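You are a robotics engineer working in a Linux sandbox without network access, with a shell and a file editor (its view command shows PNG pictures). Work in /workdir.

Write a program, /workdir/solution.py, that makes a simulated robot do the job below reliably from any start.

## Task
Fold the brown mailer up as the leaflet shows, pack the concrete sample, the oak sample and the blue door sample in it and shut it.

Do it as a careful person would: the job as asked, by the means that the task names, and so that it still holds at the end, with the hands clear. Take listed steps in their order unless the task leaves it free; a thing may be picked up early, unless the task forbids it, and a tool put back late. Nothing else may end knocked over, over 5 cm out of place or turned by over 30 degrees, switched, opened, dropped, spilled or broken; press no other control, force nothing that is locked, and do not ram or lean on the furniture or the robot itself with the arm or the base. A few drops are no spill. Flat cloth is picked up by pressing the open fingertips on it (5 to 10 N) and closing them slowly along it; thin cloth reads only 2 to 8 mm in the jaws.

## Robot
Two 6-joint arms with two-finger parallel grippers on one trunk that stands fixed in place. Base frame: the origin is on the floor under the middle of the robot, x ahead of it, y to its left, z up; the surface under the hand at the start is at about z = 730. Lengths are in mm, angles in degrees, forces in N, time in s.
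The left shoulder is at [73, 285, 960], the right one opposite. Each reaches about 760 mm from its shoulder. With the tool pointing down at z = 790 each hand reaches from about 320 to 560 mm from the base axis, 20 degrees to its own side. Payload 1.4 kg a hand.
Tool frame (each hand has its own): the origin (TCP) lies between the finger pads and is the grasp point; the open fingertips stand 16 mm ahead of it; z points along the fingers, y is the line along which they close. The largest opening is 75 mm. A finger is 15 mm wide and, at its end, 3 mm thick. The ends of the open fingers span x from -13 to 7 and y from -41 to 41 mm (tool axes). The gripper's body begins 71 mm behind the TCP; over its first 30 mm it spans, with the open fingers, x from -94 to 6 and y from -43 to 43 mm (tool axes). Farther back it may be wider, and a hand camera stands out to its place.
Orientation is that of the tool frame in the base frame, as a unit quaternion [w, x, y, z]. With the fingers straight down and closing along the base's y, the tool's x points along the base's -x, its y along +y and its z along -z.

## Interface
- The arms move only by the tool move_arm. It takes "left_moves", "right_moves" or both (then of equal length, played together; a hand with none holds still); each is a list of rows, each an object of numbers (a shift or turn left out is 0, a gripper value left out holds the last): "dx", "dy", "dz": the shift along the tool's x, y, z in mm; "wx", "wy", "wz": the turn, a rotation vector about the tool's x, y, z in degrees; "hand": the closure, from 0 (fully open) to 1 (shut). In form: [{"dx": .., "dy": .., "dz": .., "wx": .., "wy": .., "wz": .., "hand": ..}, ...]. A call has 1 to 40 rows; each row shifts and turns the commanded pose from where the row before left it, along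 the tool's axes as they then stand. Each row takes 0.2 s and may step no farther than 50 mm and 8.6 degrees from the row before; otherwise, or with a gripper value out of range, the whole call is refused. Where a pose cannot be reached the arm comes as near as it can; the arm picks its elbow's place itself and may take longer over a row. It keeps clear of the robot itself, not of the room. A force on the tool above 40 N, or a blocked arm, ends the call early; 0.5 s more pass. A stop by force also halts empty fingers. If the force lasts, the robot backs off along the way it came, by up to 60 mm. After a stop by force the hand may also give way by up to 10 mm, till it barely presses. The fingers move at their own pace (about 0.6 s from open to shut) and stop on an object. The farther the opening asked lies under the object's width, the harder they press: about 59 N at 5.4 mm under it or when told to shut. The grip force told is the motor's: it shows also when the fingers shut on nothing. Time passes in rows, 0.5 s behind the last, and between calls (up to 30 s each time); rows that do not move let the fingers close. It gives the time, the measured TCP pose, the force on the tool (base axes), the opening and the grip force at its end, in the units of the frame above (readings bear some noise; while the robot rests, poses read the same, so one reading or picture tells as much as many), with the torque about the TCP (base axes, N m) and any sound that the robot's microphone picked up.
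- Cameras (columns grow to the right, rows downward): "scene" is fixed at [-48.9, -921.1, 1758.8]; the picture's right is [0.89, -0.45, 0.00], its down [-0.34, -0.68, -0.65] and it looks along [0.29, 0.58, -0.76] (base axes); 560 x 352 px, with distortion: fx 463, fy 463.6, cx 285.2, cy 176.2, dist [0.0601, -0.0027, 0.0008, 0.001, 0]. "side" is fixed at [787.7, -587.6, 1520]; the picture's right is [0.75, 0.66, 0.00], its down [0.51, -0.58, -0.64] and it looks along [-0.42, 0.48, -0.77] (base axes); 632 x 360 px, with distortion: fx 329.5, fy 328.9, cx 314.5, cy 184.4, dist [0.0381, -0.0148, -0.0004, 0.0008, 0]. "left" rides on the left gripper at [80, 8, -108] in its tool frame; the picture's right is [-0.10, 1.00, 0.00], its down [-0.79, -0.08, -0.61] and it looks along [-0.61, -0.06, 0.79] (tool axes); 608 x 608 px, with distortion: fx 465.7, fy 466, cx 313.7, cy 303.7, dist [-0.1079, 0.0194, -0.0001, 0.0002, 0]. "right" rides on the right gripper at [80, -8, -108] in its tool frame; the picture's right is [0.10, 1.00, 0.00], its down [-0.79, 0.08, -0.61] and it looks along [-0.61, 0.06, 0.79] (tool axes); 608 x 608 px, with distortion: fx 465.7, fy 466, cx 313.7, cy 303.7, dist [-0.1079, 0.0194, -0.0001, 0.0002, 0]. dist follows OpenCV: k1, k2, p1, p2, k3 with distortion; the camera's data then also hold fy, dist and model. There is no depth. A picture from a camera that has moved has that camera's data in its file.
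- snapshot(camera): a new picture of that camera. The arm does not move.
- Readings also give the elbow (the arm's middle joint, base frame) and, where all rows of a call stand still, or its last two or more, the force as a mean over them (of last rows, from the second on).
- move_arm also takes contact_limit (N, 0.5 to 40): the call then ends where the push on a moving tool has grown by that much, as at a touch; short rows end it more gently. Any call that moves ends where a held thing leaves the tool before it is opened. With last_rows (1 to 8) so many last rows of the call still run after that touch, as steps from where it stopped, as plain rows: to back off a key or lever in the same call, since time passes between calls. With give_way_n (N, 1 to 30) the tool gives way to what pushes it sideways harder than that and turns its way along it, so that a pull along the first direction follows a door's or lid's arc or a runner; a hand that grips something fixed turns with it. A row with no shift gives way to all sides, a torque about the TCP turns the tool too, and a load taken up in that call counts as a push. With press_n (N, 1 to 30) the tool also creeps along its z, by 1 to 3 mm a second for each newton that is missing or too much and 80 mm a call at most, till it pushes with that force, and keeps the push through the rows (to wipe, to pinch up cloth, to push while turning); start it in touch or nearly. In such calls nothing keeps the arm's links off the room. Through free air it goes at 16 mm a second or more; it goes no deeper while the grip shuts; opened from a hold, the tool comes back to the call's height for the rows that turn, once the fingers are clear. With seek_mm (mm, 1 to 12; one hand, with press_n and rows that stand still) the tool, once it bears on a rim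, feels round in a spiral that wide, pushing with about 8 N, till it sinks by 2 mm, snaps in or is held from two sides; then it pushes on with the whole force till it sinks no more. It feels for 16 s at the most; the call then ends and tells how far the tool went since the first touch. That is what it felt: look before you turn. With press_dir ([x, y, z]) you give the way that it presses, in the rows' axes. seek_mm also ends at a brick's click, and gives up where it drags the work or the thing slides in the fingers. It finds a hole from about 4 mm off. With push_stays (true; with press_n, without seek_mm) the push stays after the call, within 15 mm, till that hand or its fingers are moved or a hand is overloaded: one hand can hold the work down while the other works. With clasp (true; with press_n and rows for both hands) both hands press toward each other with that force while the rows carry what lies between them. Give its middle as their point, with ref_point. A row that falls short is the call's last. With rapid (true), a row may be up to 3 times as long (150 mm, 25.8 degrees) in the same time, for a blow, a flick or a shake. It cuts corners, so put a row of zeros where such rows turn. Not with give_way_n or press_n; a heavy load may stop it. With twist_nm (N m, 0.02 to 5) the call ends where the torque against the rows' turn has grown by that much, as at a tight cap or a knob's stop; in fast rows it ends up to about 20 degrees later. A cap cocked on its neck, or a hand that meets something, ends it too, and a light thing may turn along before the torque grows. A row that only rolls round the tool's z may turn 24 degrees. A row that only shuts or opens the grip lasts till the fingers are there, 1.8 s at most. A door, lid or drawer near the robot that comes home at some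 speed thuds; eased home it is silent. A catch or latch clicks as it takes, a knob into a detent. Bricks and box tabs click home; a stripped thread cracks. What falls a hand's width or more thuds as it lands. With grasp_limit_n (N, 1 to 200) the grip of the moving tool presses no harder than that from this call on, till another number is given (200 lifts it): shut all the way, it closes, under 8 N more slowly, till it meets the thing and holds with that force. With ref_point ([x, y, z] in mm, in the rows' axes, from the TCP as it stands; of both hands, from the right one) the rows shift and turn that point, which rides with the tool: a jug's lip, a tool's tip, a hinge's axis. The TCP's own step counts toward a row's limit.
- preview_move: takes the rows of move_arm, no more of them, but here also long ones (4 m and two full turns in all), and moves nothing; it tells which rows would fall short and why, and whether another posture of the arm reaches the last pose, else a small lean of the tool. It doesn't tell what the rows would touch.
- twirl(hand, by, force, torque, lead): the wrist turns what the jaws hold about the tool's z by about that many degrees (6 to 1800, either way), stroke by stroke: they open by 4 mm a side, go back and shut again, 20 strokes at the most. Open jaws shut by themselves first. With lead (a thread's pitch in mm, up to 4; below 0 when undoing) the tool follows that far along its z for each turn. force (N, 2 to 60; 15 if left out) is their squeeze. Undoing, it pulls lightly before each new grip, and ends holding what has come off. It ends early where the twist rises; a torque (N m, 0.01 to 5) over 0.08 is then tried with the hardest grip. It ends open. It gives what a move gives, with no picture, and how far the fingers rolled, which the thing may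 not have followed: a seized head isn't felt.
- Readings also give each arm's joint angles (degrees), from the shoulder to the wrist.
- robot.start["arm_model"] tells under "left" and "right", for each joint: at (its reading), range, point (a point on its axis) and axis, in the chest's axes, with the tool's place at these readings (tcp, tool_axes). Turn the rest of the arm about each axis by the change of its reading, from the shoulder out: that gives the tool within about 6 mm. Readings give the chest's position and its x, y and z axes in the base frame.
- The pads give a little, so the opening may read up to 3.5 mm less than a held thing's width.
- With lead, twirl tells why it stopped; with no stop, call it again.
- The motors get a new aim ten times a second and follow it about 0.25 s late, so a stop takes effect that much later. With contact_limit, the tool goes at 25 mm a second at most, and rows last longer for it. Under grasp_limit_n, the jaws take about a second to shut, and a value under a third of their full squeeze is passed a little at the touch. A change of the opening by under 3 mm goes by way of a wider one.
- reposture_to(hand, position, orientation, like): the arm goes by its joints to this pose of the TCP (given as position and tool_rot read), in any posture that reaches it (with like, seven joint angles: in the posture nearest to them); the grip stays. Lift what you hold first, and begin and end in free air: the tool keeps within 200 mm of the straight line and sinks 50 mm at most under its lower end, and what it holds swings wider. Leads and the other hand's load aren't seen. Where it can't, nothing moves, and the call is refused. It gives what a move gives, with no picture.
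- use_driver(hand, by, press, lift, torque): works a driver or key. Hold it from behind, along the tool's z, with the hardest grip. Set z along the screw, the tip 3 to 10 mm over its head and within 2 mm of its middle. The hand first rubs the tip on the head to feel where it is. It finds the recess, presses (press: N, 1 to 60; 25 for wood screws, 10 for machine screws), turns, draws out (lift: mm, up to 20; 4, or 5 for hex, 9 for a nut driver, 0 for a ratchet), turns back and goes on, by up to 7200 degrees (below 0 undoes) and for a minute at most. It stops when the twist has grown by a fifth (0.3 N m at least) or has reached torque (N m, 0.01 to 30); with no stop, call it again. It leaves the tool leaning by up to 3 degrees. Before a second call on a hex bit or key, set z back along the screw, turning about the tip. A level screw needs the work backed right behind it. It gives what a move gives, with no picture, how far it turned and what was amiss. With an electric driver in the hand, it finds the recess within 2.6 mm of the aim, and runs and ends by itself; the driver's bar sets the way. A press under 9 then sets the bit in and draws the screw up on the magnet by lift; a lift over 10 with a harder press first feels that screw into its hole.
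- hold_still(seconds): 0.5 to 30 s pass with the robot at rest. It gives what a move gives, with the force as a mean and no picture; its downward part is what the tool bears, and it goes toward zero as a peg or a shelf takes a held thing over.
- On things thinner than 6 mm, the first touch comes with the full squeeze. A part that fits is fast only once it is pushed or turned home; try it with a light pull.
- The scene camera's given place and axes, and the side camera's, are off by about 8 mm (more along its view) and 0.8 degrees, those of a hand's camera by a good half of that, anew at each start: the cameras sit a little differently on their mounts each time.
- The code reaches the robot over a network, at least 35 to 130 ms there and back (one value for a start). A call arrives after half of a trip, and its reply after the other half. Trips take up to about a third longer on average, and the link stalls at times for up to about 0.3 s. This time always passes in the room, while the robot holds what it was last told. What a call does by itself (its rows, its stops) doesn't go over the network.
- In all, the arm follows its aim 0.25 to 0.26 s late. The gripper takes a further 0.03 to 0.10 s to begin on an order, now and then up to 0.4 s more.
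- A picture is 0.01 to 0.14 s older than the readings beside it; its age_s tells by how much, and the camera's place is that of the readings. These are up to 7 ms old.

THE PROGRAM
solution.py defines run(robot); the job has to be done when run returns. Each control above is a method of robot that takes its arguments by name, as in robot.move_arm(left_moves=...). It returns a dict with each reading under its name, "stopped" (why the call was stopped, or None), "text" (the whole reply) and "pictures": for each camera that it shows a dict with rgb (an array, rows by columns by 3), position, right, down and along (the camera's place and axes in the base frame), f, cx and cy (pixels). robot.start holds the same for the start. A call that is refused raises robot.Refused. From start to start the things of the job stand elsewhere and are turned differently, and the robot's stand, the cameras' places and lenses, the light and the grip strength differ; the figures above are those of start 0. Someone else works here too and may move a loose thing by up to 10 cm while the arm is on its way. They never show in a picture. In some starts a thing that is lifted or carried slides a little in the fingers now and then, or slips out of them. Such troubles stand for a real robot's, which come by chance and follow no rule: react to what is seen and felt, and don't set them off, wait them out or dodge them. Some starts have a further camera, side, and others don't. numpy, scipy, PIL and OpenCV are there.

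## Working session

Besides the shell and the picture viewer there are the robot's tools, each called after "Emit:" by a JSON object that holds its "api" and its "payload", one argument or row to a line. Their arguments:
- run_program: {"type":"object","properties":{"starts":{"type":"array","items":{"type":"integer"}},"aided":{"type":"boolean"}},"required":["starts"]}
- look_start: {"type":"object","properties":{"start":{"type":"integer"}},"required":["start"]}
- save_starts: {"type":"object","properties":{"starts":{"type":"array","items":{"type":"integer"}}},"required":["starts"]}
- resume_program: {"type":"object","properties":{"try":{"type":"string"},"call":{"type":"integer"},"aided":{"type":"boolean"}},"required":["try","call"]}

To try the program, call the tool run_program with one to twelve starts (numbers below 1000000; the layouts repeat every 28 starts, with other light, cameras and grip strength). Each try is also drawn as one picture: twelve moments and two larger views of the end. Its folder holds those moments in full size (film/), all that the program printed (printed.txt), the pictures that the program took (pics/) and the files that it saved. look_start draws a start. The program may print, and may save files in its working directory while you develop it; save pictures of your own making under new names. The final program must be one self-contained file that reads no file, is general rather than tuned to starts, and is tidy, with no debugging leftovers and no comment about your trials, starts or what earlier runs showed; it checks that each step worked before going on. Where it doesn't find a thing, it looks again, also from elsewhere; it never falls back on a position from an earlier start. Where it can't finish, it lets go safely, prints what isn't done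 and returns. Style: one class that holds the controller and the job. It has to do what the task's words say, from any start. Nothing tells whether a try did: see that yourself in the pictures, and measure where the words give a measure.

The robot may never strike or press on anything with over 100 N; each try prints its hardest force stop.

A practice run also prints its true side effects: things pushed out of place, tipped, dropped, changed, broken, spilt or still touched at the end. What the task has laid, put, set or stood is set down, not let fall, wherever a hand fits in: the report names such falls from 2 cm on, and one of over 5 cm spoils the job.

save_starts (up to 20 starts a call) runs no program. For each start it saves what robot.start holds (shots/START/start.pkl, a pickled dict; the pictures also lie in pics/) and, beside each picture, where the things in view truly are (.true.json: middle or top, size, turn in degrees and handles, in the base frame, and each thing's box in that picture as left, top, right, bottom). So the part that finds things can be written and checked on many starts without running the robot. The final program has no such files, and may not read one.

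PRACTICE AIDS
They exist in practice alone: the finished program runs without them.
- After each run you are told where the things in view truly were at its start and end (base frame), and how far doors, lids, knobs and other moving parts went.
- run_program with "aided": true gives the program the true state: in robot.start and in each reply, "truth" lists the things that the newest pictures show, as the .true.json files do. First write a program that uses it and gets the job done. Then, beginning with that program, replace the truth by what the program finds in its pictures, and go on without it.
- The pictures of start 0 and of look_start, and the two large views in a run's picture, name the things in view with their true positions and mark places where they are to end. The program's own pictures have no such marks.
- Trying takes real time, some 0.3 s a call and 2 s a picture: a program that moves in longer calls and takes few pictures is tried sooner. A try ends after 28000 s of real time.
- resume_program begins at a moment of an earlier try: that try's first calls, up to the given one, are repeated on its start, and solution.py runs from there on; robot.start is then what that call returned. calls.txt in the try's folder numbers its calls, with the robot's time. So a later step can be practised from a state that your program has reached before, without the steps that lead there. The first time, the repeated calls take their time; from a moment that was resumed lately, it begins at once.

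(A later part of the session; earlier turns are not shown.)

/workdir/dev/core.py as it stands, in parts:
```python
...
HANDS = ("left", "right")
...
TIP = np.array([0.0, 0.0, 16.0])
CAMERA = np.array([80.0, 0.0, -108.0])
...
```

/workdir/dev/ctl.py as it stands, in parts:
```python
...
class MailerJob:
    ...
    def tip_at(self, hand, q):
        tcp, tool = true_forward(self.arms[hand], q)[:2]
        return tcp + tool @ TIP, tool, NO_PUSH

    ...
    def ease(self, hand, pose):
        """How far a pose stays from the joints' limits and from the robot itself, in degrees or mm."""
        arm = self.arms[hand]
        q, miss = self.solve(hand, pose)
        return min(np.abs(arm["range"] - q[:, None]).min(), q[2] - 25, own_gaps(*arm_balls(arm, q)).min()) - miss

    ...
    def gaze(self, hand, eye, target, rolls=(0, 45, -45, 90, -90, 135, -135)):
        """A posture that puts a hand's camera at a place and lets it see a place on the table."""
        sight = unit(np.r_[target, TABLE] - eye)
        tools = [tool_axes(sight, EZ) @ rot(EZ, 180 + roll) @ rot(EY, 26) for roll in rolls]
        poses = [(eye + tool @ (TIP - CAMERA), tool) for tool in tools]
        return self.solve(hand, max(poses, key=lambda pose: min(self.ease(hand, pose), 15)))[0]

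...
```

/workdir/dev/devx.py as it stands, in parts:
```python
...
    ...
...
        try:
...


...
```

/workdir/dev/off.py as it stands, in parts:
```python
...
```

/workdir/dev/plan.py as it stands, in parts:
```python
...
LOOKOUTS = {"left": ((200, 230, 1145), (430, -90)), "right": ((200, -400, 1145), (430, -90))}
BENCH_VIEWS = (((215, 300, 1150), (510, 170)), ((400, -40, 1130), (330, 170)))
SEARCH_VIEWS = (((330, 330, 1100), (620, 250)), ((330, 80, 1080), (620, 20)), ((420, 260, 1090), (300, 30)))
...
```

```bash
                after = self.tip_path(holder, [(*held, weight - 0.4 * knot[2] * [1, 1, 0])])[-1]
                paths[hand] += path
                paths[holder] += list(np.linspace(before, after, len(path) + 1)[1:])
            self.play(paths)

        down = 4.0 if start < 5 else 0.0
        self.fly(hand, pose(start, 0, 10, 50), OPEN)
        self.stroke(hand, [pose(start, 0, 5, 7)], step=25)
        braced([pose(start, 0, 4, -1), pose(start, 0, 4, -1.5, -down), pose(start, force / 2, 0, -1.5, -down),
                pose(start, force, 0, -1.5, -down * 0.75)], 3)
        braced([pose(angle, force, up=2) for angle in np.linspace(start, top, 6)[1:]], 4)
        braced([pose(top * 0.75, force * 0.8), pose(top / 2, force * 0.6), pose(top / 2, 0, 3)], 6)
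        self.stroke(hand, [pose(top / 2, 0, 14), pose(top / 2, 0, 20, 40)], step=20)
        self.lift_off([holder])

    def slip_under(self, hand, edge, outward, lean):
        """Bring the shut fingertips, just over the table, under a flap's raised edge."""
        edge, outward = np.array([*edge, -(TIP_CORNERS @ leaning(*lean).T)[:, 2].min()]), np.array([*outward, 0.0])
        self.fly(hand, self.at(edge + 30 * outward + 45 * EZ, lean), SHUT)
        self.stroke(hand, [self.at(edge + 14 * outward + 8 * EZ, lean)], step=20)
        self.stroke(hand, [self.at(edge + 8 * outward + EZ, lean), self.at(edge - 12 * outward + EZ, lean)], step=6)

    def peel_tuck(self):
        self.bring_to("flat")
        self.hold("left", (-10, 0), (40, 20, 270))
        self.peel("right", (254, 30), (1, 0), 65.7, self.folds["tuck"], 270, 12)

    def peel_front(self):
        self.bring_to("flat")
        self.hold("right", (30, -45), (-40, 15, 255))
        self.peel("left", (-61.5, -45), (-1, 0), 72.8, self.folds["front"], 270, 15, -22)

    def edge_height(self, side):
        return panel_point(side + " inner", [0, 252.9 * SIGN[side], 0], self.folds)[2]

    def peel_side(self, side):
        self.bring_to("sides")
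        y, start = SIGN[side], np.degrees(np.arcsin(np.clip(self.edge_height(side) / 73.1, 0, 0.5)))
        self.hold(OTHER[side], (-25, -150 * y), (10, 10 * y, 180 - 20 * y))
        self.peel(side, (-26, 179.8 * y), (0, y), 73.1, start, 180, 13, -14 * y)

    def raise_front(self):
        def knots(*rows):
            return [("front", (-121, -45), dict(front=angle), (lean, 5, 270)) for angle, lean in rows]

        self.achieve("lift the front wall's edge", lambda: self.folds["front"] > 11.5, self.peel_front, {"front": 14}, 5)
        self.bring_to("flat")
        self.hold("right", (30, -45), (-40, 15, 255))
        self.slip_under("left", (-132, -45), (-1, 0), (48, 5, 270))
        self.follow("left", knots((30, 48), (50, 48), (70, 48), (90, 48), (110, 45), (125, 42), (140, 42), (148, 42)))
        self.stroke("left", [self.at(face_point(*knots((148, 42))[0]), (42, 5, 270), 10 * unit([1, 0, -1.4]))])
        self.wait(DWELL)
        self.follow("left", knots((125, 42), (105, 45), (85, 45), (60, 45)))
        self.lift_off(HANDS)

    def raise_back(self):
        """Lead the tuck flap up and over, which raises the lid and the back wall."""
        def knots(*rows):
            return [("tuck", (298, -35), dict(back=back, lid=lid, tuck=tuck), lean) for back, lid, tuck, lean in rows]

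        low, middle, high = (-42, 38, 245), (-32, 30, 250), (-20, 18, 255)
        self.bring_to("back")
        self.hold("left", (-30, 215), (53, 10, 255), 45)
        self.slip_under("right", (317, -35), (1, 0), low)
        self.follow("right", knots((3, 3, 26, low), (22, 14, 25, low), (40, 16, 24, middle), (60, 17, 24, middle),
                                   *((angle, 17, 24, high) for angle in (78, 94, 108)),
                                   *((angle, 18, 24, high) for angle in (120, 135, 143))), 18)
        self.wait(DWELL)
        self.follow("right", knots((135, 12, 18, high), (120, 10, 17, high), (105, 8, 17, high), (95, 6, 17, high),
                                   (80, 3, 17, high), (64, 0, 17, middle)), 25)
        self.lift_off(["left"], 45)

    def fold_ear(self, station, side, wall):
        self.bring_to(station)
        ear, y = f"{side} {wall} ear", SIGN[side]
        self.hold(OTHER[side], (-5, -150 * y), (5, 10 * y, 180 - (30 if station == "left back ear" and y < 0 else 60) * y))
        leans, place = EAR_LEANS[ear], (85.5 if wall == "back" else -85.5, 146 * y)
        sweep = [(min(self.folds[ear], 0), self.folds[wall]), *EAR_SWEEP[1:]]
        knots = [(ear, place, {ear: angle, wall: given}, lean) for (angle, given), lean in zip(sweep, leans)]
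        ready = face_point(*knots[0], gap=9)
        self.fly(side, self.at(ready + [0, 45 * y, 30], leans[0]), SHUT)
        self.stroke(side, [self.at(ready + [0, 25 * y, 5], leans[0]), self.at(ready, leans[0])])
        self.follow(side, knots)
        self.wait(DWELL)
        self.follow(side, knots[-2:3:-1])
        self.stroke(side, [self.at(face_point(*knots[4], gap=12), leans[4])])
        self.lift_off(HANDS)

    def grip_ear(self, side):
        """Pinch a back ear, and with it stand the back wall upright and press the box down."""
        ear, wall = side + " back ear", self.folds["back"]

        def pose(angle, push=NO_PUSH):
            return self.at(panel_point(ear, [101, 133 * SIGN[side], HINGE_Z], {"back": angle, ear: 90}), (angle - 42, 0, 180), push)

        self.fly(side, backed(pose(wall), 80), 52.0)
        self.stroke(side, [pose(wall)], step=20)
        self.stroke(side, [pose(wall)], SHUT)
        self.stroke(side, [pose(angle) for angle in np.linspace(wall, 86, 5)] + [pose(87, -22 * EZ)])

    def tip_lid_back(self, hand):
        """Bend the lid back a little, out of the hands' way."""
        def pose(angle, gap=0.0):
            return self.at(panel_point("lid", [202, 35 * SIGN[hand], 6 + gap], dict(back=89, lid=angle)), (62, -5 * SIGN[hand], 180))

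        self.fly(hand, pose(12, 45), SHUT)
        self.stroke(hand, [pose(12), pose(-10), pose(-36)])
        self.wait(2)
        self.stroke(hand, [pose(-10), pose(0, 45)], step=20)

    def fork(self, side, outer, top, inner, reach, force, x, lean, tilt, outside):
        """The pose in which the leading finger's tip lies on an inner wall while the other finger trails outside."""
        y = SIGN[side]
        lean = (lean, -y * tilt, 180)
        folds = {side + " outer": outer, side + " top": top, side + " inner": inner}
        touch = face_point(side + " inner", (x, (183.3 + reach) * y), folds, lean, gap=-1.0)
        across = leaning(*lean)[:, 1]
        opening = max(outside - touch[1] * y, 0) / across[1]
        push = force * panel_frames(folds)[side + " inner"][0][:, 2]
        return self.at(touch + across * y * opening / 2, lean, push), opening

    def astride(self, side, z, force=0.0):
        return self.at([10, 99.5 * SIGN[side], z], (40, 0, 180), -force * EZ)

    def brace(self, side):
        """Hold the box down by a finished side wall."""
        self.fly(side, backed(self.astride(side, 21), 105), 36.0)
        self.stroke(side, [self.astride(side, 21)], step=20, grasp_limit_n=22)
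        self.stroke(side, [self.astride(side, 21)] * 4, SHUT)
        self.stroke(side, [self.astride(side, 20, 16)])

    def rolled(self, side):
        return self.folds[side + " outer"] > 80 and self.folds[side + " top"] + self.folds[side + " inner"] > 160

    def roll_side(self, side):
        """Raise a side wall and roll it over the ears. Squeeze it, then ease the grip so that its tabs drop in."""
        self.loosen_side(side)
        self.bring_to("sides")
        y, holder = SIGN[side], OTHER[side]
        if self.rolled(holder):
            self.brace(holder)
        else:
            self.grip_ear(holder)
        if self.folds["lid"] > -3:
            self.tip_lid_back(side)
        self.slip_under(side, (0, 249 * y), (0, y), (20, -48 * y, 180))
        self.glide(side, [self.fork(side, *row) for row in ROLL_SWEEP], 6)
        self.stroke(side, [self.astride(side, 26)], step=6)
        self.stroke(side, [self.astride(side, 26)], SHUT)
        self.stroke(side, [self.astride(side, 20, 3)] * 4, SHUT, grasp_limit_n=5)
        self.stroke(side, [self.astride(side, 20)] * 4, 11.0)
        self.let_go(holder)
        self.let_go(side)

    def loosen_side(self, side):
        self.achieve(f"lift the {side} side's edge", lambda: self.edge_height(side) > 13.5, lambda: self.peel_side(side),
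                     {side + " inner": 11}, 5)

    def fold_tray(self):
        self.bring_to("flat")
        self.take_sights((-60, 0, 60))
        self.note_backdrop()
        self.mark("flat")  # dev
        self.achieve("lift the tuck flap's edge", lambda: self.folds["tuck"] > 11.5, self.peel_tuck, {"tuck": 15}, 5)
        self.achieve("raise the front wall", lambda: self.folds["front"] > 60, self.raise_front, {"front": 72})
        self.mark("front")  # dev
        self.achieve("raise the back wall", lambda: self.folds["back"] > 60, self.raise_back, {"back": 79, "lid": 9})
        self.mark("walls")  # dev
        for station, side, wall in (("right back ear", "right", "back"), ("right back ear", "left", "front"),
                                    ("left back ear", "right", "front"), ("left back ear", "left", "back")):
            ear = f"{side} {wall} ear"
            self.achieve(f"fold the {ear} in", lambda: self.folds[ear] > 60, lambda: self.fold_ear(station, side, wall),
                         {ear: 88, wall: 72})
        self.mark("ears")  # dev
        for side in HANDS:
            self.loosen_side(side)
        self.mark("peeled")  # dev
        for side in ("right", "left"):
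            hoped = {side + " outer": 90, side + " top": 83, side + " inner": 97, "front": 86, "back": 87, "lid": -8,
                     side + " front ear": 90, side + " back ear": 90}
            self.achieve(f"roll the {side} side wall", lambda: self.rolled(side), lambda: self.roll_side(side), hoped)
            self.mark(side)  # dev

    # ---- the samples
    def find_samples(self):
        """Find the samples that are not packed yet, and chart where the mat is free."""
        allowed = (np.linalg.norm(MAP - self.arms["left"]["point"][0][:2], axis=2) < 760) & (MAP[..., 0] > 150)
        cams, names = [self.view("right")], [name for name in SLOTS if name not in self.packed]
        for count, view in enumerate(BENCH_VIEWS + SEARCH_VIEWS, 1):
            self.watch_from("left", self.gaze("left", *view))
            cams.append(self.view("left"))
            if count < len(BENCH_VIEWS):
                continue
            found = {name: search_sample(cams, SAMPLE_COLOURS[name], (self.box, self.folds), allowed) for name in names}
            self.keep_samples(cams, found)  # dev
            if all(places and places[0][1] > 0.6 for places in found.values()):
                break
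        missing = [name for name, places in found.items() if not places or places[0][1] < 0.35]
        if missing:
            raise Setback(f"the {missing[0]} sample is not in sight")
        self.samples = {name: places[0][0] for name, places in found.items()}
        self.free = np.max([chart(cam, cam["mat"]) for cam in cams], 0) > 0.5
        for place in self.samples.values():
            self.free |= footprint(place, (12, 12))

    def is_free(self, name, place, grown):
        others = [footprint(other, (0, 0)) for key, other in self.samples.items() if key != name]
        return (~self.free | np.any(others, 0))[footprint(place, grown)].sum() < 3

    def best_style(self, place, leans=(PACKING_LEAN, 14, 0, 42), tilts=(0, -9, 9)):
        """The way to grasp a sample that leaves the arm the most ease, and that ease."""
        best = (-np.inf, None)
        for style in [(end, lean, tilt) for tilt in tilts for lean in leans for end in (0, 180)]:
            pose = grasp_pose(place, style)
            best = max(best, (min(self.ease("left", pose), self.ease("left", raised(pose, 50))), style))
            if best[0] > 8:
                break
        return best

    def packing_style(self, place):
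        return self.best_style(place, (PACKING_LEAN,), (0,))

    def free_spot(self, name, style):
        """A free place beside the work from which a sample can go into the box."""
        base = self.arms["left"]["point"][0]
        spots = [np.array([x, y, np.degrees(np.arctan2(y - base[1], x - base[0])) - style[0]])
                 for x in range(300, 590, 12) for y in range(130, 350, 10)]
        spots = sorted((spot for spot in spots if room_to_work(spot) > 4), key=lambda spot: room_to_work(spot) + 0.2 * spot[0])
        return next((spot for spot in spots if self.is_free(name, spot, (12, 26)) and self.packing_style(spot)[0] > 6
                     and self.ease("left", grasp_pose(spot, style)) > 3), None)

    def close_look(self, name, pose):
        """Measure a sample from just behind the pose that grasps it."""
        self.fly("left", backed(pose, 90), 69.0)
        cam, before = self.view("left"), self.samples[name]
        self.samples[name], shows = fit_sample([cam], SAMPLE_COLOURS[name], (self.box, self.folds), before)
        self.log_sample(name, shows, cam)  # dev
        if shows < 0.45 or np.linalg.norm((self.samples[name] - before)[:2]) > 25:
            raise Setback(f"the {name} sample is not where it was")

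    def holds_sample(self):
        return self.opening["left"] == SHUT and 40 < self.now["left_grip_width"] < 54

    def set_sample_down(self, pose):
        self.stroke("left", [raised(pose, 12)], step=20, carrying=True)
        self.stroke("left", [pose, (*pose[:2], -2 * EZ)], step=5, carrying=True)
        if not self.holds_sample():
            raise Setback("the sample slipped out")
        self.stroke("left", [pose] * 2, 52.0)

    def transfer(self, name, style, goal, above):
        """Pick a sample up and set it down at a pose, by way of poses above. If that fails, put it back."""
        self.close_look(name, grasp_pose(self.samples[name], style))
        pose = grasp_pose(self.samples[name], style)
        self.stroke("left", [raised(pose, 24)], step=25)
        self.stroke("left", [pose], step=8, grasp_limit_n=200)
        self.stroke("left", [pose], SHUT)
        if not self.holds_sample():
            raise Setback(f"the fingers missed the {name} sample")
        way = [raised(pose, 40), *above]
        try:
            self.stroke("left", way, step=25, carrying=True)
            self.set_sample_down(goal)
        except Setback:
            if self.holds_sample():
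                here = self.tip_pose("left")
                nearest = np.argmin([np.linalg.norm((knot[0] - here[0])[:2]) for knot in way])
                self.stroke("left", [raised(here, max(way[nearest][0][2] - here[0][2], 0)), *way[nearest::-1]], step=25)
                self.set_sample_down(pose)
            raise

    def nudge(self, name):
        """Slide a sample with the fingertips to where the hand can grasp it."""
        place = self.samples[name]
        shifts = [rot(EZ, bearing) @ [length, 0, 0] for length in (60, 120) for bearing in range(0, 360, 30)]
        shifts = [shift for shift in shifts if all(self.is_free(name, place + shift * u, (6, 14)) for u in (0.5, 1))]
        if not shifts:
            raise Setback(f"the {name} sample is hemmed in")
        shift = max(shifts, key=lambda shift: min(self.best_style(place + shift, tilts=(0,))[0], 8) - np.linalg.norm(shift) / 100)
        points = np.linspace([*place[:2], TABLE + 18], [*(place + shift)[:2], TABLE + 18], 8) + 8 * unit(shift)
        tools = [self.upright("left", points[0]), *(leaning(-22, y, camera) for y in (-20, 0) for camera in (90, 270))]
        tool = max(tools, key=lambda tool: min(6, *(self.ease("left", (points[i], tool)) for i in (0, -1))))
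        self.log("nudge", name, place, shift, [self.ease("left", (points[i], tool)) for i in (0, -1)])  # dev
        self.drag({"left": [(point, tool) for point in points]}, 5.0)
        self.samples[name] = place + shift

    def set_aside(self, name):
        """Move a sample to a free spot, or else nearer to the hand. Tells whether it was moved."""
        ease, style = self.best_style(self.samples[name])
        if ease < 2:
            self.nudge(name)
            self.find_samples()
            return True
        spot = self.free_spot(name, style)
        self.log("aside", name, self.samples[name], round(ease), style, spot)  # dev
        if spot is None:
            return False
        goal = grasp_pose(spot, style)
        self.transfer(name, style, goal, [raised(goal, 40)])
        self.samples[name] = spot
        self.stroke("left", [raised(goal, 30)], step=15)
        self.close_look(name, goal)
        return True

    def despite_trouble(self, what, step, tries):
        """Repeat a step with the samples till it tells that it is done. After a setback, find them again."""
        for _ in range(tries):
            try:
                if step():
                    return
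            except Setback as trouble:
                print(f"While I tried to {what}: {trouble}")
                if not self.holds_sample():
                    with suppress(Setback):
                        self.stroke("left", [self.tip_pose("left")], max(self.opening["left"], 52.0))
                        self.stroke("left", [raised(self.tip_pose("left"), 100)], step=20)
                self.look()
                self.find_samples()
        raise Setback(f"I could not {what}")

    def clear_one(self):
        """Set aside one sample that lies in the blank's way or cannot be grasped for packing. Tells if none is left."""
        awkward = [name for name, place in self.samples.items() if room_to_work(place) < -6 or self.packing_style(place)[0] < 3]
        return not any(map(self.set_aside, sorted(awkward, key=lambda name: -self.best_style(self.samples[name])[0])))

    def pack_one(self, name):
        self.bring_to("packing")
        ease, style = self.packing_style(self.samples[name])
        if ease < 1:
            self.set_aside(name)
            return False
        turn, shift = box_frame(self.box)
        beside, goal = (grasp_pose([*(turn @ point + shift)[:2], self.box[2]], (0, PACKING_LEAN, 0), TABLE + CARD)
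                        for point in ([-25, 225, 0], [-4, SLOTS[name], 0]))
        self.transfer(name, style, goal, [raised(beside, 45), raised(beside, 112), raised(goal, 112)])
        self.packed.append(name)
        del self.samples[name]
        self.stroke("left", [raised(goal, 30), raised(goal, 110)], step=20)
        return True

    def spread(self):
        """Part the two samples in the box with the backs of the fingers."""
        pose = self.at([-1, 0, 11], (PACKING_LEAN, 0, 180))
        self.stroke("left", [raised(pose, 100)], 7.5, step=20)
        self.stroke("left", [raised(pose, 20), pose], step=15)
        self.glide("left", [(pose, width) for width in (25, 35, 43, 49, 55)])
        self.stroke("left", [pose], 37.0)
        self.stroke("left", [raised(pose, 110)], step=25)

    def pack(self):
        self.bring_to("packing")
        self.find_samples()
        for name in SLOTS:
            if len(self.packed) == 2:
                self.spread()
            self.despite_trouble(f"pack the {name} sample", lambda: self.pack_one(name), 6)
            self.keep_inside()  # dev
        self.look()
        self.mark("packed")  # dev

    # ---- shutting
    def tuck_grip(self, hand, lid, lean, back=0.0, behind=0.0, force=0.0):
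        """The pose in which the jaws hold the tuck flap, with the lid and the flap at these angles from upright."""
        point = panel_point("tuck", [290 + back, 64 * SIGN[hand], HINGE_Z - behind], dict(back=88, lid=lid + 2, tuck=lean - lid))
        return self.at(point, (lean, 0, 180 - 90 * SIGN[hand]), -force * EZ)

    def grip_tuck(self, hand):
        """Pinch the tuck flap, which holds the lid and presses the box down."""
        self.bring_to("packing")
        lid = self.folds["back"] + self.folds["lid"] - 90
        behind = 33 * np.sin(np.radians(26 - lid - self.folds["tuck"]))
        self.fly(hand, self.tuck_grip(hand, lid, 26, 55, behind), OPEN)
        self.stroke(hand, [self.tuck_grip(hand, lid, 26, 0, behind)], step=15)
        self.glide(hand, [(self.tuck_grip(hand, lid, 26), 14)], 4)
        self.stroke(hand, [self.tuck_grip(hand, lid, 26)], SHUT)
        self.stroke(hand, [self.tuck_grip(hand, lid, 26, force=6), self.tuck_grip(hand, -14, 26, force=8)])

    def fold_wing(self, side):
        self.grip_tuck(OTHER[side])
        y, wing = SIGN[side], side + " wing"
        knots = [(wing, (202, (92.5 + reach) * y), {"back": 88, "lid": -12, wing: angle}, (x, across * y, 180 + 60 * y))
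                 for angle, reach, x, across in WING_SWEEP]
        ready = face_point(*knots[0], gap=18)
        self.fly(side, self.at(ready + [0, 40 * y, 20], knots[0][3]), SHUT)
        self.stroke(side, [self.at(ready, knots[0][3])])
        self.follow(side, knots)
        self.stroke(side, [self.at(face_point(*knots[-1]), knots[-1][3], 3 * EX)])
        self.follow(side, knots[-2:2:-1])
        self.lift_off([side])
        self.let_go(OTHER[side])

    def bend_tuck(self):
        """Crease the tuck flap forward, and leave the lid leaning forward."""
        self.grip_tuck("left")
        self.stroke("left", [self.tuck_grip("left", -18, 50, force=3), self.tuck_grip("left", -26, 76)])
        self.wait(3)
        self.stroke("left", [self.tuck_grip("left", -12, 56, force=3), self.tuck_grip("left", 24, 78, force=5)])
        self.wait(2)
        self.stroke("left", [self.tuck_grip("left", 8, 62, force=2)])
        self.let_go("left")

    def clasp_lid(self, lid, tuck, reach, lean, slack, force=0.0):
        """The pose in which one fingertip lies on the tuck flap while the other trails over the lid."""
        folds = dict(back=89, lid=lid, tuck=tuck)
        across, normal = rot(EY, -lean) @ EX, panel_frames(folds)["lid"][0][:, 2]
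        touch, crease = panel_point("tuck", [254 + reach, 0, 0], folds), panel_point("lid", [254, 0, 0], folds)
        opening = min(max(((crease - touch) @ normal + slack) / (across @ normal), (crease - touch) @ across + slack), OPEN)
        return self.at(touch + across * opening / 2, (lean, 0, 270), force * unit([1, 0, -1])), opening

    def shut_lid(self):
        """Steer the tuck flap inside the front wall and press the lid down, while the left hand backs the box up."""
        def behind(gap):
            return self.at(face_point("back", (82, 28), dict(back=90), (-10, -62, 180), gap), (-10, -62, 180))

        def on_lid(lid, force=0.0):
            return self.at(panel_point("lid", [192, 0, 0], dict(back=89, lid=lid)) - 39 * EX, (0, 0, 270), -force * EZ)

        self.bring_to("packing")
        lid, tuck = self.folds["back"] + self.folds["lid"] - 89, self.folds["tuck"]
        self.fly("left", raised(behind(25), 40), SHUT)
        self.stroke("left", [behind(12), behind(-2)], step=6)
        start, opening = self.clasp_lid(lid, tuck, 44, 26, 25)
        self.fly("right", raised(start, 35), opening)
        self.stroke("right", [raised(start, 8), start])
        self.glide("right", [self.clasp_lid(*row) for row in LID_SWEEP if row[0] > min(lid, 50)], 6)
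        self.glide("right", [(on_lid(81, 4), OPEN)], 4)
        self.stroke("right", [on_lid(90, 4), on_lid(91, 12)], step=6)
        self.wait(DWELL)
        self.stroke("right", [on_lid(88), raised(on_lid(90), 60)])
        self.lift_off(["left"])

    def shut(self):
        for side in HANDS:
            wing = side + " wing"
            self.achieve(f"fold the {wing} in", lambda: self.folds[wing] > 70, lambda: self.fold_wing(side),
                         {wing: 90, "lid": -8, "tuck": 25})
        self.mark("wings")  # dev
        self.achieve("bend the tuck flap", lambda: self.folds["tuck"] > 38, self.bend_tuck, {"tuck": 49, "lid": 10})
        self.mark("bent")  # dev
        self.achieve("shut the lid", lambda: self.folds["back"] + self.folds["lid"] > 170, self.shut_lid, {"lid": 90, "tuck": 88})

    # ---- the job
    def prepare(self):
        for hand in HANDS:
            self.synchronise(hand, self.joints(hand))
        self.park()
        self.find_blank()
        self.take_sights((-85, -45, 0, 45, 85))
        self.mark("sighted")  # dev
        self.find_samples()
        self.despite_trouble("move the samples out of the blank's way", self.clear_one, 12)
        self.look()
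        self.mark("cleared")  # dev

    def work(self):
        stages = [(self.prepare, None), (self.fold_tray, "folding the mailer"), (self.pack, "packing the samples"),
                  (self.shut, "shutting the mailer")]
        for index, (stage, _) in enumerate(stages):
            try:
                stage()
            except Setback as reason:
                print(f"Stopped: {reason}. Not done: {', '.join(name for _, name in stages[index:] if name)}.")
                self.withdraw()
                with suppress(Setback):
                    self.park()
                return
        print("The mailer is folded, packed and shut.")
EOF
sed -i 's/^import re$/import re\nfrom contextlib import suppress/' core.py
cat > devx.py <<'EOF'


import pickle, time, os, traceback
np.set_printoptions(suppress=True, linewidth=250, precision=1)
SHORT = {'front wall': 'front', 'back wall': 'back', 'lid': 'lid', 'tuck flap': 'tuck'}
for _s in ('left', 'right'):
    for _a, _b in (('front ear', 'front ear'), ('back ear', 'back ear'), ('outer wall', 'outer'), ('wall top', 'top'), ('inner wall', 'inner'), ('lid wing', 'wing')):
        SHORT[_s + ' ' + _a] = _s + ' ' + _b
ABBR = lambda k: k.replace('left ', 'L').replace('right ', 'R').replace('front ear', 'fe').replace('back ear', 'be').replace('outer', 'o').replace('inner', 'i').replace('wing', 'w').replace('top', 't')
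def slim(c): return {**{k: c[k] for k in ('at', 'axes', 'f', 'c', 'dist')}, 'png': cv2.imencode('.png', c['rgb'])[1]}
def fat(c): return read_colours(dict(c, rgb=cv2.imdecode(c['png'], 1)))
class Halt(Exception): pass


class Dev(MailerJob):
    cheat = False; stop = None; nlook = 0; tf = {}; things = {}; _a = {}

    def log(s, *a):
        with open('log.txt', 'a') as f: print('%.0f' % s.now['time'], *a, file=f)

    def absorb(s):
        tr = s.now.get('truth', [])
        s.tf = {**s.tf, **{SHORT[t['name'][13:]]: t['now'] for t in tr if t['name'][13:] in SHORT}}
        s.things = {**s.things, **{t['name']: t for t in tr}}

    def thing(s, name): return next((t for k, t in s.things.items() if k.startswith(name)), None)

    def tbox(s):
        t = s.things.get('brown mailer')
        if t: return np.array([t['centre'][0], t['centre'][1], (t['yaw'] + 270) % 360 - 180])

    def boxoff(s):
        if s.tbox() is None: return np.zeros(3)
        d = s.tbox() - s.box; return np.r_[rot(EZ, s.box[2])[:2, :2].T @ d[:2], wrap(d[2])]

    def picture(s, camera):
        c = super().picture(camera); s.absorb(); return c

    def play(s, paths, openings=None, carrying=False, **o):
        try: super().play(paths, openings, carrying, **o)
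        finally: s.note(traceback.extract_stack()[-4:-1], list(paths))

    def wait(s, t): super().wait(t); s.note([], [])

    def note(s, st, hands):
        s.absorb(); f = lambda v: '(%.0f %.0f %.0f)' % tuple(v); R, t = box_frame(s.box)
        o = ['   ' + '>'.join(x.name for x in st[-3:] if x.name not in ('stroke', '<lambda>', 'achieve'))]
        for h in hands:
            tip = s.tip_at(h, s.joints(h))[0]
            o += [h[0] + f(R.T @ (tip - t)), 'e' + f(R.T @ (tip - s.tip_pose(h)[0])), 'F' + f(R.T @ s.now[h + '_contact_force']), 'w%.0f' % s.now[h + '_grip_width']]
        a = {ABBR(k): round(v) for k, v in s.tf.items()}; ch = {k: v for k, v in a.items() if v != s._a.get(k, 0)}; s._a = a
        d = s.boxoff()
        if abs(d - s.__dict__.get('_d', 0)).max() > 1.2: o += ['box' + f(d)]; s._d = d
        if s.things.get('brown mailer', {}).get('tilt', 0) > 0: o += ['tilt%d' % s.things['brown mailer']['tilt']]
        s.log(*o, ' '.join('%s=%d' % kv for kv in ch.items()), s.now.get('stopped') or '', *[l for l in s.now['text'].split('\n') if 'heard' in l])

    def keep(s, cams, hoped):
        s.nlook += 1
        pickle.dump(dict(cams=[slim(c) for c in cams], hoped=hoped, box=s.box, folds=s.folds, former=s.former, tbox=s.tbox(), tf=s.tf,
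                         backdrop={h: np.packbits(v) if np.ndim(v) else 0 for h, v in s.backdrop.items()}), open('look%02d.pkl' % s.nlook, 'wb'))

    def compare(s, agree, hoped):
        e = {k: s.folds[k] - v for k, v in s.tf.items()}
        s.log('LOOK', s.nlook, s.box, 'off', s.boxoff(), 'n', agree, ' '.join('%s=%.0f%+.0f' % (ABBR(k), s.tf[k], v) for k, v in e.items() if abs(v) > 3 or k in hoped))
        if s.cheat:
            s.folds = s.former = {**s.folds, **s.tf}
            if abs(s.boxoff()).max() > 8: s.box = s.tbox(); s.log('CHEAT box')

    def soff(s, name, p):
        t = s.thing(name)
        return '' if not t else '%.0f,%.0f/%.0f' % (*(p[:2] - np.array(t['centre'][:2])), wrap(2 * (p[2] - t['yaw'] - 90)) / 2)

    def keep_samples(s, cams, found):
        s.log('SAMPLES', *['| %s %s %s' % (n, s.soff(n, f[0][0]) if f else '', ' '.join('%.2f' % x[1] for x in f)) for n, f in found.items()])
        pickle.dump(dict(cams=[slim(c) for c in cams], box=s.box, folds=s.folds, things=s.things), open('samples%04d.pkl' % s.now['time'], 'wb'))

    def log_sample(s, name, shows, cam): s.log('close', name, s.samples[name], s.soff(name, s.samples[name]), '%.2f' % shows)

    def keep_inside(s):
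        c = s.view('left'); pickle.dump(dict(cams=[slim(c)], box=s.box, folds=s.folds, things=s.things), open('inside%04d.pkl' % s.now['time'], 'wb'))
        s.log('inside', s.inside())

    def inside(s):
        if s.tbox() is None: return ''
        R, t = box_frame(s.tbox())
        return ' '.join('%s%s/%.0f/%d' % (n[:3], R.T @ (x['centre'] - t), wrap(2 * (x['yaw'] + 90 - s.tbox()[2])) / 2, x['tilt']) for n in SLOTS for x in [s.thing(n)] if x)

    def mark(s, name):
        s.wait(.5); d = {k: v for k, v in s.__dict__.items() if k not in ('robot', 'now', 'stop', 'cheat')}; d['_t'] = s.now['time']
        pickle.dump(d, open(name + '.pkl', 'wb')); s.log('MARK', name, s._a)
        if name == s.stop: raise Halt

    def go(s, *stages):
        try:
            for f in stages: f()
        except Halt: pass
        except Exception: print(traceback.format_exc()[-900:])
        print('t%.0f' % s.now['time'], {k: v for k, v in s._a.items() if v})


def resume(robot):
    import base64, zlib
    d = Dev.__new__(Dev); d.__dict__.update(pickle.loads(zlib.decompress(base64.b64decode(STATE)))); d.robot = robot; d.now = dict(robot.start)
    return d
EOF
cat > build.py <<'EOF'
import sys,base64,zlib,os,pickle,re,glob
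os.chdir('/workdir/dev')
src=''.join(open(f).read() for f in ['core.py','model.py','see.py','plan.py','ctl.py','job.py'])
if sys.argv[1]=='final':
    src=''.join(l for l in src.splitlines(True) if not l.rstrip().endswith('# dev'))+'\n\ndef run(robot):\n    MailerJob(robot).work()\n'
else: src+=open('devx.py').read()+open(sys.argv[1]).read()
if len(sys.argv)>2:
    run=glob.glob('/workdir/runs/%s*'%sys.argv[2])[0]; raw=open(run+'/'+sys.argv[3]+'.pkl','rb').read()
    src+='\nSTATE=%r\n'%base64.b64encode(zlib.compress(raw)).decode()
    t=pickle.loads(raw)['_t']; L=open(run+'/calls.txt').read().split('\n')
    print(run.split('/')[-1],t,[l[:60] for l in L if re.search(r'\b%s\b'%re.escape('%.1f'%t),l)])
compile(src,'s','exec'); open('/workdir/solution.py','w').write(src)
EOF
cat > off.py <<'EOF'
import pickle,glob
exec(''.join(open('/workdir/dev/'+f).read() for f in ['core.py','model.py','see.py','plan.py','ctl.py','job.py','devx.py']))
Dev.log=lambda s,*a:print(*a)
def load(run,name):
    d=Dev.__new__(Dev); d.__dict__.update(pickle.load(open(glob.glob('/workdir/runs/%s*'%run)[0]+'/'+name+'.pkl','rb'))); return d
def fresh(s):
    class R: start=pickle.load(open(f'/workdir/shots/{s}/start.pkl','rb'))
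    return Dev(R)
EOF
python - <<'EOF'
s=open('ctl.py').read()
i=s.index('NO_PUSH = np.zeros(3)'); j=s.index('class Setback')
head=s[i:j]; s=s[:i]+s[j:]
open('ctl.py','w').write(s)
p=open('plan.py').read()
k=p.index('def panel_point'); h1,h2=head.split('\n\n\ndef raised')
p=p[:k].replace('# Where the box stands',h1+'\n# Where the box stands')+'def raised'+h2+p[k:]
open('plan.py','w').write(p)
EOF
cat > c.py <<'EOF'
exec(open('off.py').read())
import vis
d=fresh(0)
for h in HANDS: print(h,d.lookouts[h],d.tip_at(h,d.lookouts[h])[0],d.ease(h,d.tip_at(h,d.lookouts[h])))
for v in BENCH_VIEWS+SEARCH_VIEWS:
    q=d.gaze('left',*v); p=d.tip_at('left',q); print(v,q,p[0],p[0]+p[1]@(CAMERA-TIP),round(d.ease('left',p)))
for s in range(28):
    T=vis.truth(s); t0=time.time()
    d.samples={n:np.array([*t['centre'][:2],t['yaw']+90]) for n in SLOTS for k,t in T.items() if k.startswith(n)}
    o=[]
    for n,p in d.samples.items():
        e,st=d.best_style(p); o.append('%4.0f pk%4.0f any%3.0f %s'%(room_to_work(p),d.packing_style(p)[0],e,'' if st[1:]==(28,0) else st[1:]))
    print(s,' | '.join(o))
EOF
python c.py
```

```text
left [ 37.3  -6.3  89.8  79.2  84.9 -16.2] [ 266.3  137.7 1050.8] 8.830064602401071
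right [ -4.7 -16.1  98.   86.5  76.  -56.5] [ 268.4 -309.  1047.5] 1.4748899838460827
((215, 300, 1150), (510, 170)) [ 51.3 -31.1 127.7  61.4 130.2 -61.5] [ 289.6  248.  1033.8] [ 215.  300. 1150.] 27
((400, -40, 1130), (330, 170)) [  61.6   29.6   72.4   86.5  124.4 -108.9] [364.5  24.7 993.4] [ 381.2  -20.4 1132.9] 1
((330, 330, 1100), (620, 250)) [ 14.7   6.5  95.4  57.2 108.  -42.6] [425.1 290.9 994.2] [ 330.  330. 1100.] 31
((330, 80, 1080), (620, 20)) [21.1 19.  84.4 52.1 75.4 51.1] [434.4  71.1 976.2] [ 330.   80. 1080.] 36
((420, 260, 1090), (300, 30)) [-13.3  22.6 105.6  78.4  37.5  87.3] [374.  198.7 963.9] [ 420.  260. 1090.] 10
0  -38 pk  10 any 10  |  -12 pk  59 any 59  | -131 pk  15 any 15 
1  -55 pk  -8 any 12 (14, 0) | -164 pk  61 any 61  |    8 pk  24 any 24 
2  -43 pk  23 any 23  |   36 pk  58 any 58  |  -69 pk  61 any 61 
3   84 pk  19 any 19  |  112 pk  -8 any 13 (14, -9) |  -91 pk  47 any 47 
4  -36 pk  14 any 14  |  -43 pk  31 any 31  |  100 pk -26 any  1 (0, 9)
5    1 pk  14 any 14  |    9 pk -25 any -1 (0, -9) | -103 pk  61 any 61 
6  -33 pk  41 any 41  |  -10 pk  66 any 66  |  106 pk  51 any 51 
7   17 pk  56 any 56  |  -63 pk -33 any 21 (42, 9) |   64 pk  31 any 31 
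8 -182 pk  31 any 31  |    8 pk  39 any 39  | -104 pk  67 any 67 
9  -28 pk  45 any 45  | -160 pk  56 any 56  |  -67 pk -18 any 32 (42, 9)
10  -41 pk  24 any 24  |   45 pk  26 any 26  |  -86 pk  59 any 59 
11   26 pk  48 any 48  |    1 pk  47 any 47  |   52 pk -62 any-19 (42, 0)
12 -106 pk  55 any 55  | -110 pk  15 any 15  |  -54 pk -23 any 21 (0, 0)
13  -17 pk  25 any 25  |  -43 pk  22 any 22  |   77 pk  19 any 19 
14   68 pk  11 any 11  |  -61 pk  25 any 25  |    3 pk  18 any 18 
15   46 pk  32 any 32  |   19 pk  51 any 51  |   45 pk  70 any 70 
16  -60 pk  45 any 45  |  -65 pk -37 any 29 (42, 0) | -195 pk  62 any 62 
17 -172 pk  59 any 59  |  -25 pk  34 any 34  | -130 pk  29 any 29 
18  -21 pk  27 any 27  |    1 pk  10 any 10  |  -65 pk  10 any 10 
19   92 pk  40 any 40  |   34 pk  58 any 58  |   27 pk   6 any 41 (42, 0)
20 -146 pk -26 any  8 (0, 0) | -224 pk  73 any 73  | -265 pk  31 any 31 
21   62 pk  40 any 40  |   37 pk -30 any 24 (28, -9) |  -35 pk  68 any 68 
22  -97 pk -26 any 16 (0, -9) |   36 pk -26 any  9 (0, 0) |  -10 pk  65 any 65 
23  -45 pk  31 any 31  |  -16 pk  25 any 25  | -125 pk  60 any 60 
24  -32 pk  35 any 35  |  -84 pk  40 any 40  |   86 pk  10 any 10 
25   41 pk  18 any 18  | -135 pk  15 any 15  | -164 pk  60 any 60 
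26  -49 pk  44 any 44  |  135 pk  55 any 55  |   87 pk  59 any 59 
27   13 pk -26 any  8 (0, 0) |   65 pk  49 any 49  |  -24 pk -56 any -3 (42, -9)
```

```bash
cd /workdir/dev
cat > c.py <<'EOF'
exec(open('off.py').read())
d=fresh(0)
for h,v in (('right',((220,-410,1145),(430,-90))),('right',((230,-420,1140),(430,-90))),('left',((215,230,1145),(430,-90)))):
    q=d.gaze(h,*v,rolls=(0,)); p=d.tip_at(h,q); print(v,q,p[0],p[0]+p[1]@(CAMERA-TIP),round(d.ease(h,p)))
for v in (((320, -20, 1120), (340, 190)),((280, -10, 1120), (330, 190)),((330, 400, 1130), (330, 150)),((260, 380, 1130), (340, 130))):
    q=d.gaze('left',*v); p=d.tip_at('left',q); print(v,q,p[0],p[0]+p[1]@(CAMERA-TIP),round(d.ease('left',p)), p[1][:,0], p[1][:,2])
EOF
python c.py
```

```text
((220, -410, 1145), (430, -90)) [ -6.  -12.8  95.7  86.5  75.5 -61.1] [ 282.8 -315.7 1046.8] [ 216.6 -407.8 1141.1] 1
((230, -420, 1140), (430, -90)) [ -8.2 -11.   95.1  86.5  74.4 -65.4] [ 289.7 -322.8 1043.3] [ 227. -418. 1137.] 1
((215, 230, 1145), (430, -90)) [ 36.1  -3.6  87.6  79.6  84.2 -19.2] [ 277.8  136.6 1049.6] [ 215.  230. 1145.] 8
((320, -20, 1120), (340, 190)) [ 35.   15.2  78.8  86.5  90.6 116.5] [329.1  66.2 999.3] [ 318.   -15.2 1121.9] 1 [-0.1 -1.  -0. ] [-0.  0. -1.]
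((280, -10, 1120), (330, 190)) [ 37.5   9.8  85.4  85.1  91.7 113.5] [300.4  71.5 998.7] [ 280.  -10. 1120.] 3 [-0.2 -1.  -0. ] [ 0.  0. -1.]
((330, 400, 1130), (330, 150)) [-46.3   5.6 116.6  86.1  42.4  81.8] [317.6 332.9 999.2] [ 330.  400. 1130.] 2 [ 0.6 -0.3  0.7] [ 0.3 -0.7 -0.6]
((260, 380, 1130), (340, 130)) [ 11.8 -35.6 121.9  70.6  87.1 -99.6] [ 275.8  289.8 1014.3] [ 260.  380. 1130.] 17 [0.4 0.9 0. ] [ 0.4 -0.1 -0.9]
```

```bash
cd /workdir/dev
sed -i 's/rot(EY, 26) for roll/rot(EY, 22) for roll/' ctl.py
sed -i 's/((400, -40, 1130), (330, 170)))/((260, 380, 1130), (340, 140)))/' plan.py
cat > x.py <<'EOF'


def run(robot):
    d = Dev(robot); d.cheat = True; d.stop = 'flat'; d.go(d.work)
EOF
python build.py x.py; cat > c.py <<'EOF'
exec(open('off.py').read())
d=fresh(0)
for h in HANDS: print(h,d.lookouts[h],d.tip_at(h,d.lookouts[h])[0],d.ease(h,d.tip_at(h,d.lookouts[h])))
for v in BENCH_VIEWS+SEARCH_VIEWS:
    q=d.gaze('left',*v); p=d.tip_at('left',q); print(v,q,p[0],p[0]+p[1]@(CAMERA-TIP),round(d.ease('left',p)))
EOF
python c.py
```

```text
left [ 36.9  -8.2  90.2  76.9  83.6 -16.3] [ 270.   132.6 1059. ] 11.14337092521368
right [ -6.3 -16.6  96.8  86.5  72.3 -57.4] [ 272.2 -303.8 1055.7] 1.463260198161618
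((215, 300, 1150), (510, 170)) [ 52.2 -32.6 126.8  62.  127.  -61.9] [ 284.6  239.  1035. ] [ 215.  300. 1150.] 26
((260, 380, 1130), (340, 140)) [  10.4  -34.9  120.    73.1   83.5 -100.6] [ 271.1  284.6 1018. ] [ 260.  380. 1130.] 15
((330, 330, 1100), (620, 250)) [ -0.5  17.3  74.3  71.3  85.3 -15.2] [ 438.9  300.  1005. ] [ 330.  330. 1100.] 17
((330, 80, 1080), (620, 20)) [21.3 16.9 85.9 50.1 78.6 51.8] [440.3  77.2 982. ] [ 330.   80. 1080.] 38
((420, 260, 1090), (300, 30)) [-14.   22.8 103.4  80.8  41.8  86.5] [370.8 208.  960.9] [ 420.  260. 1090.] 7
```

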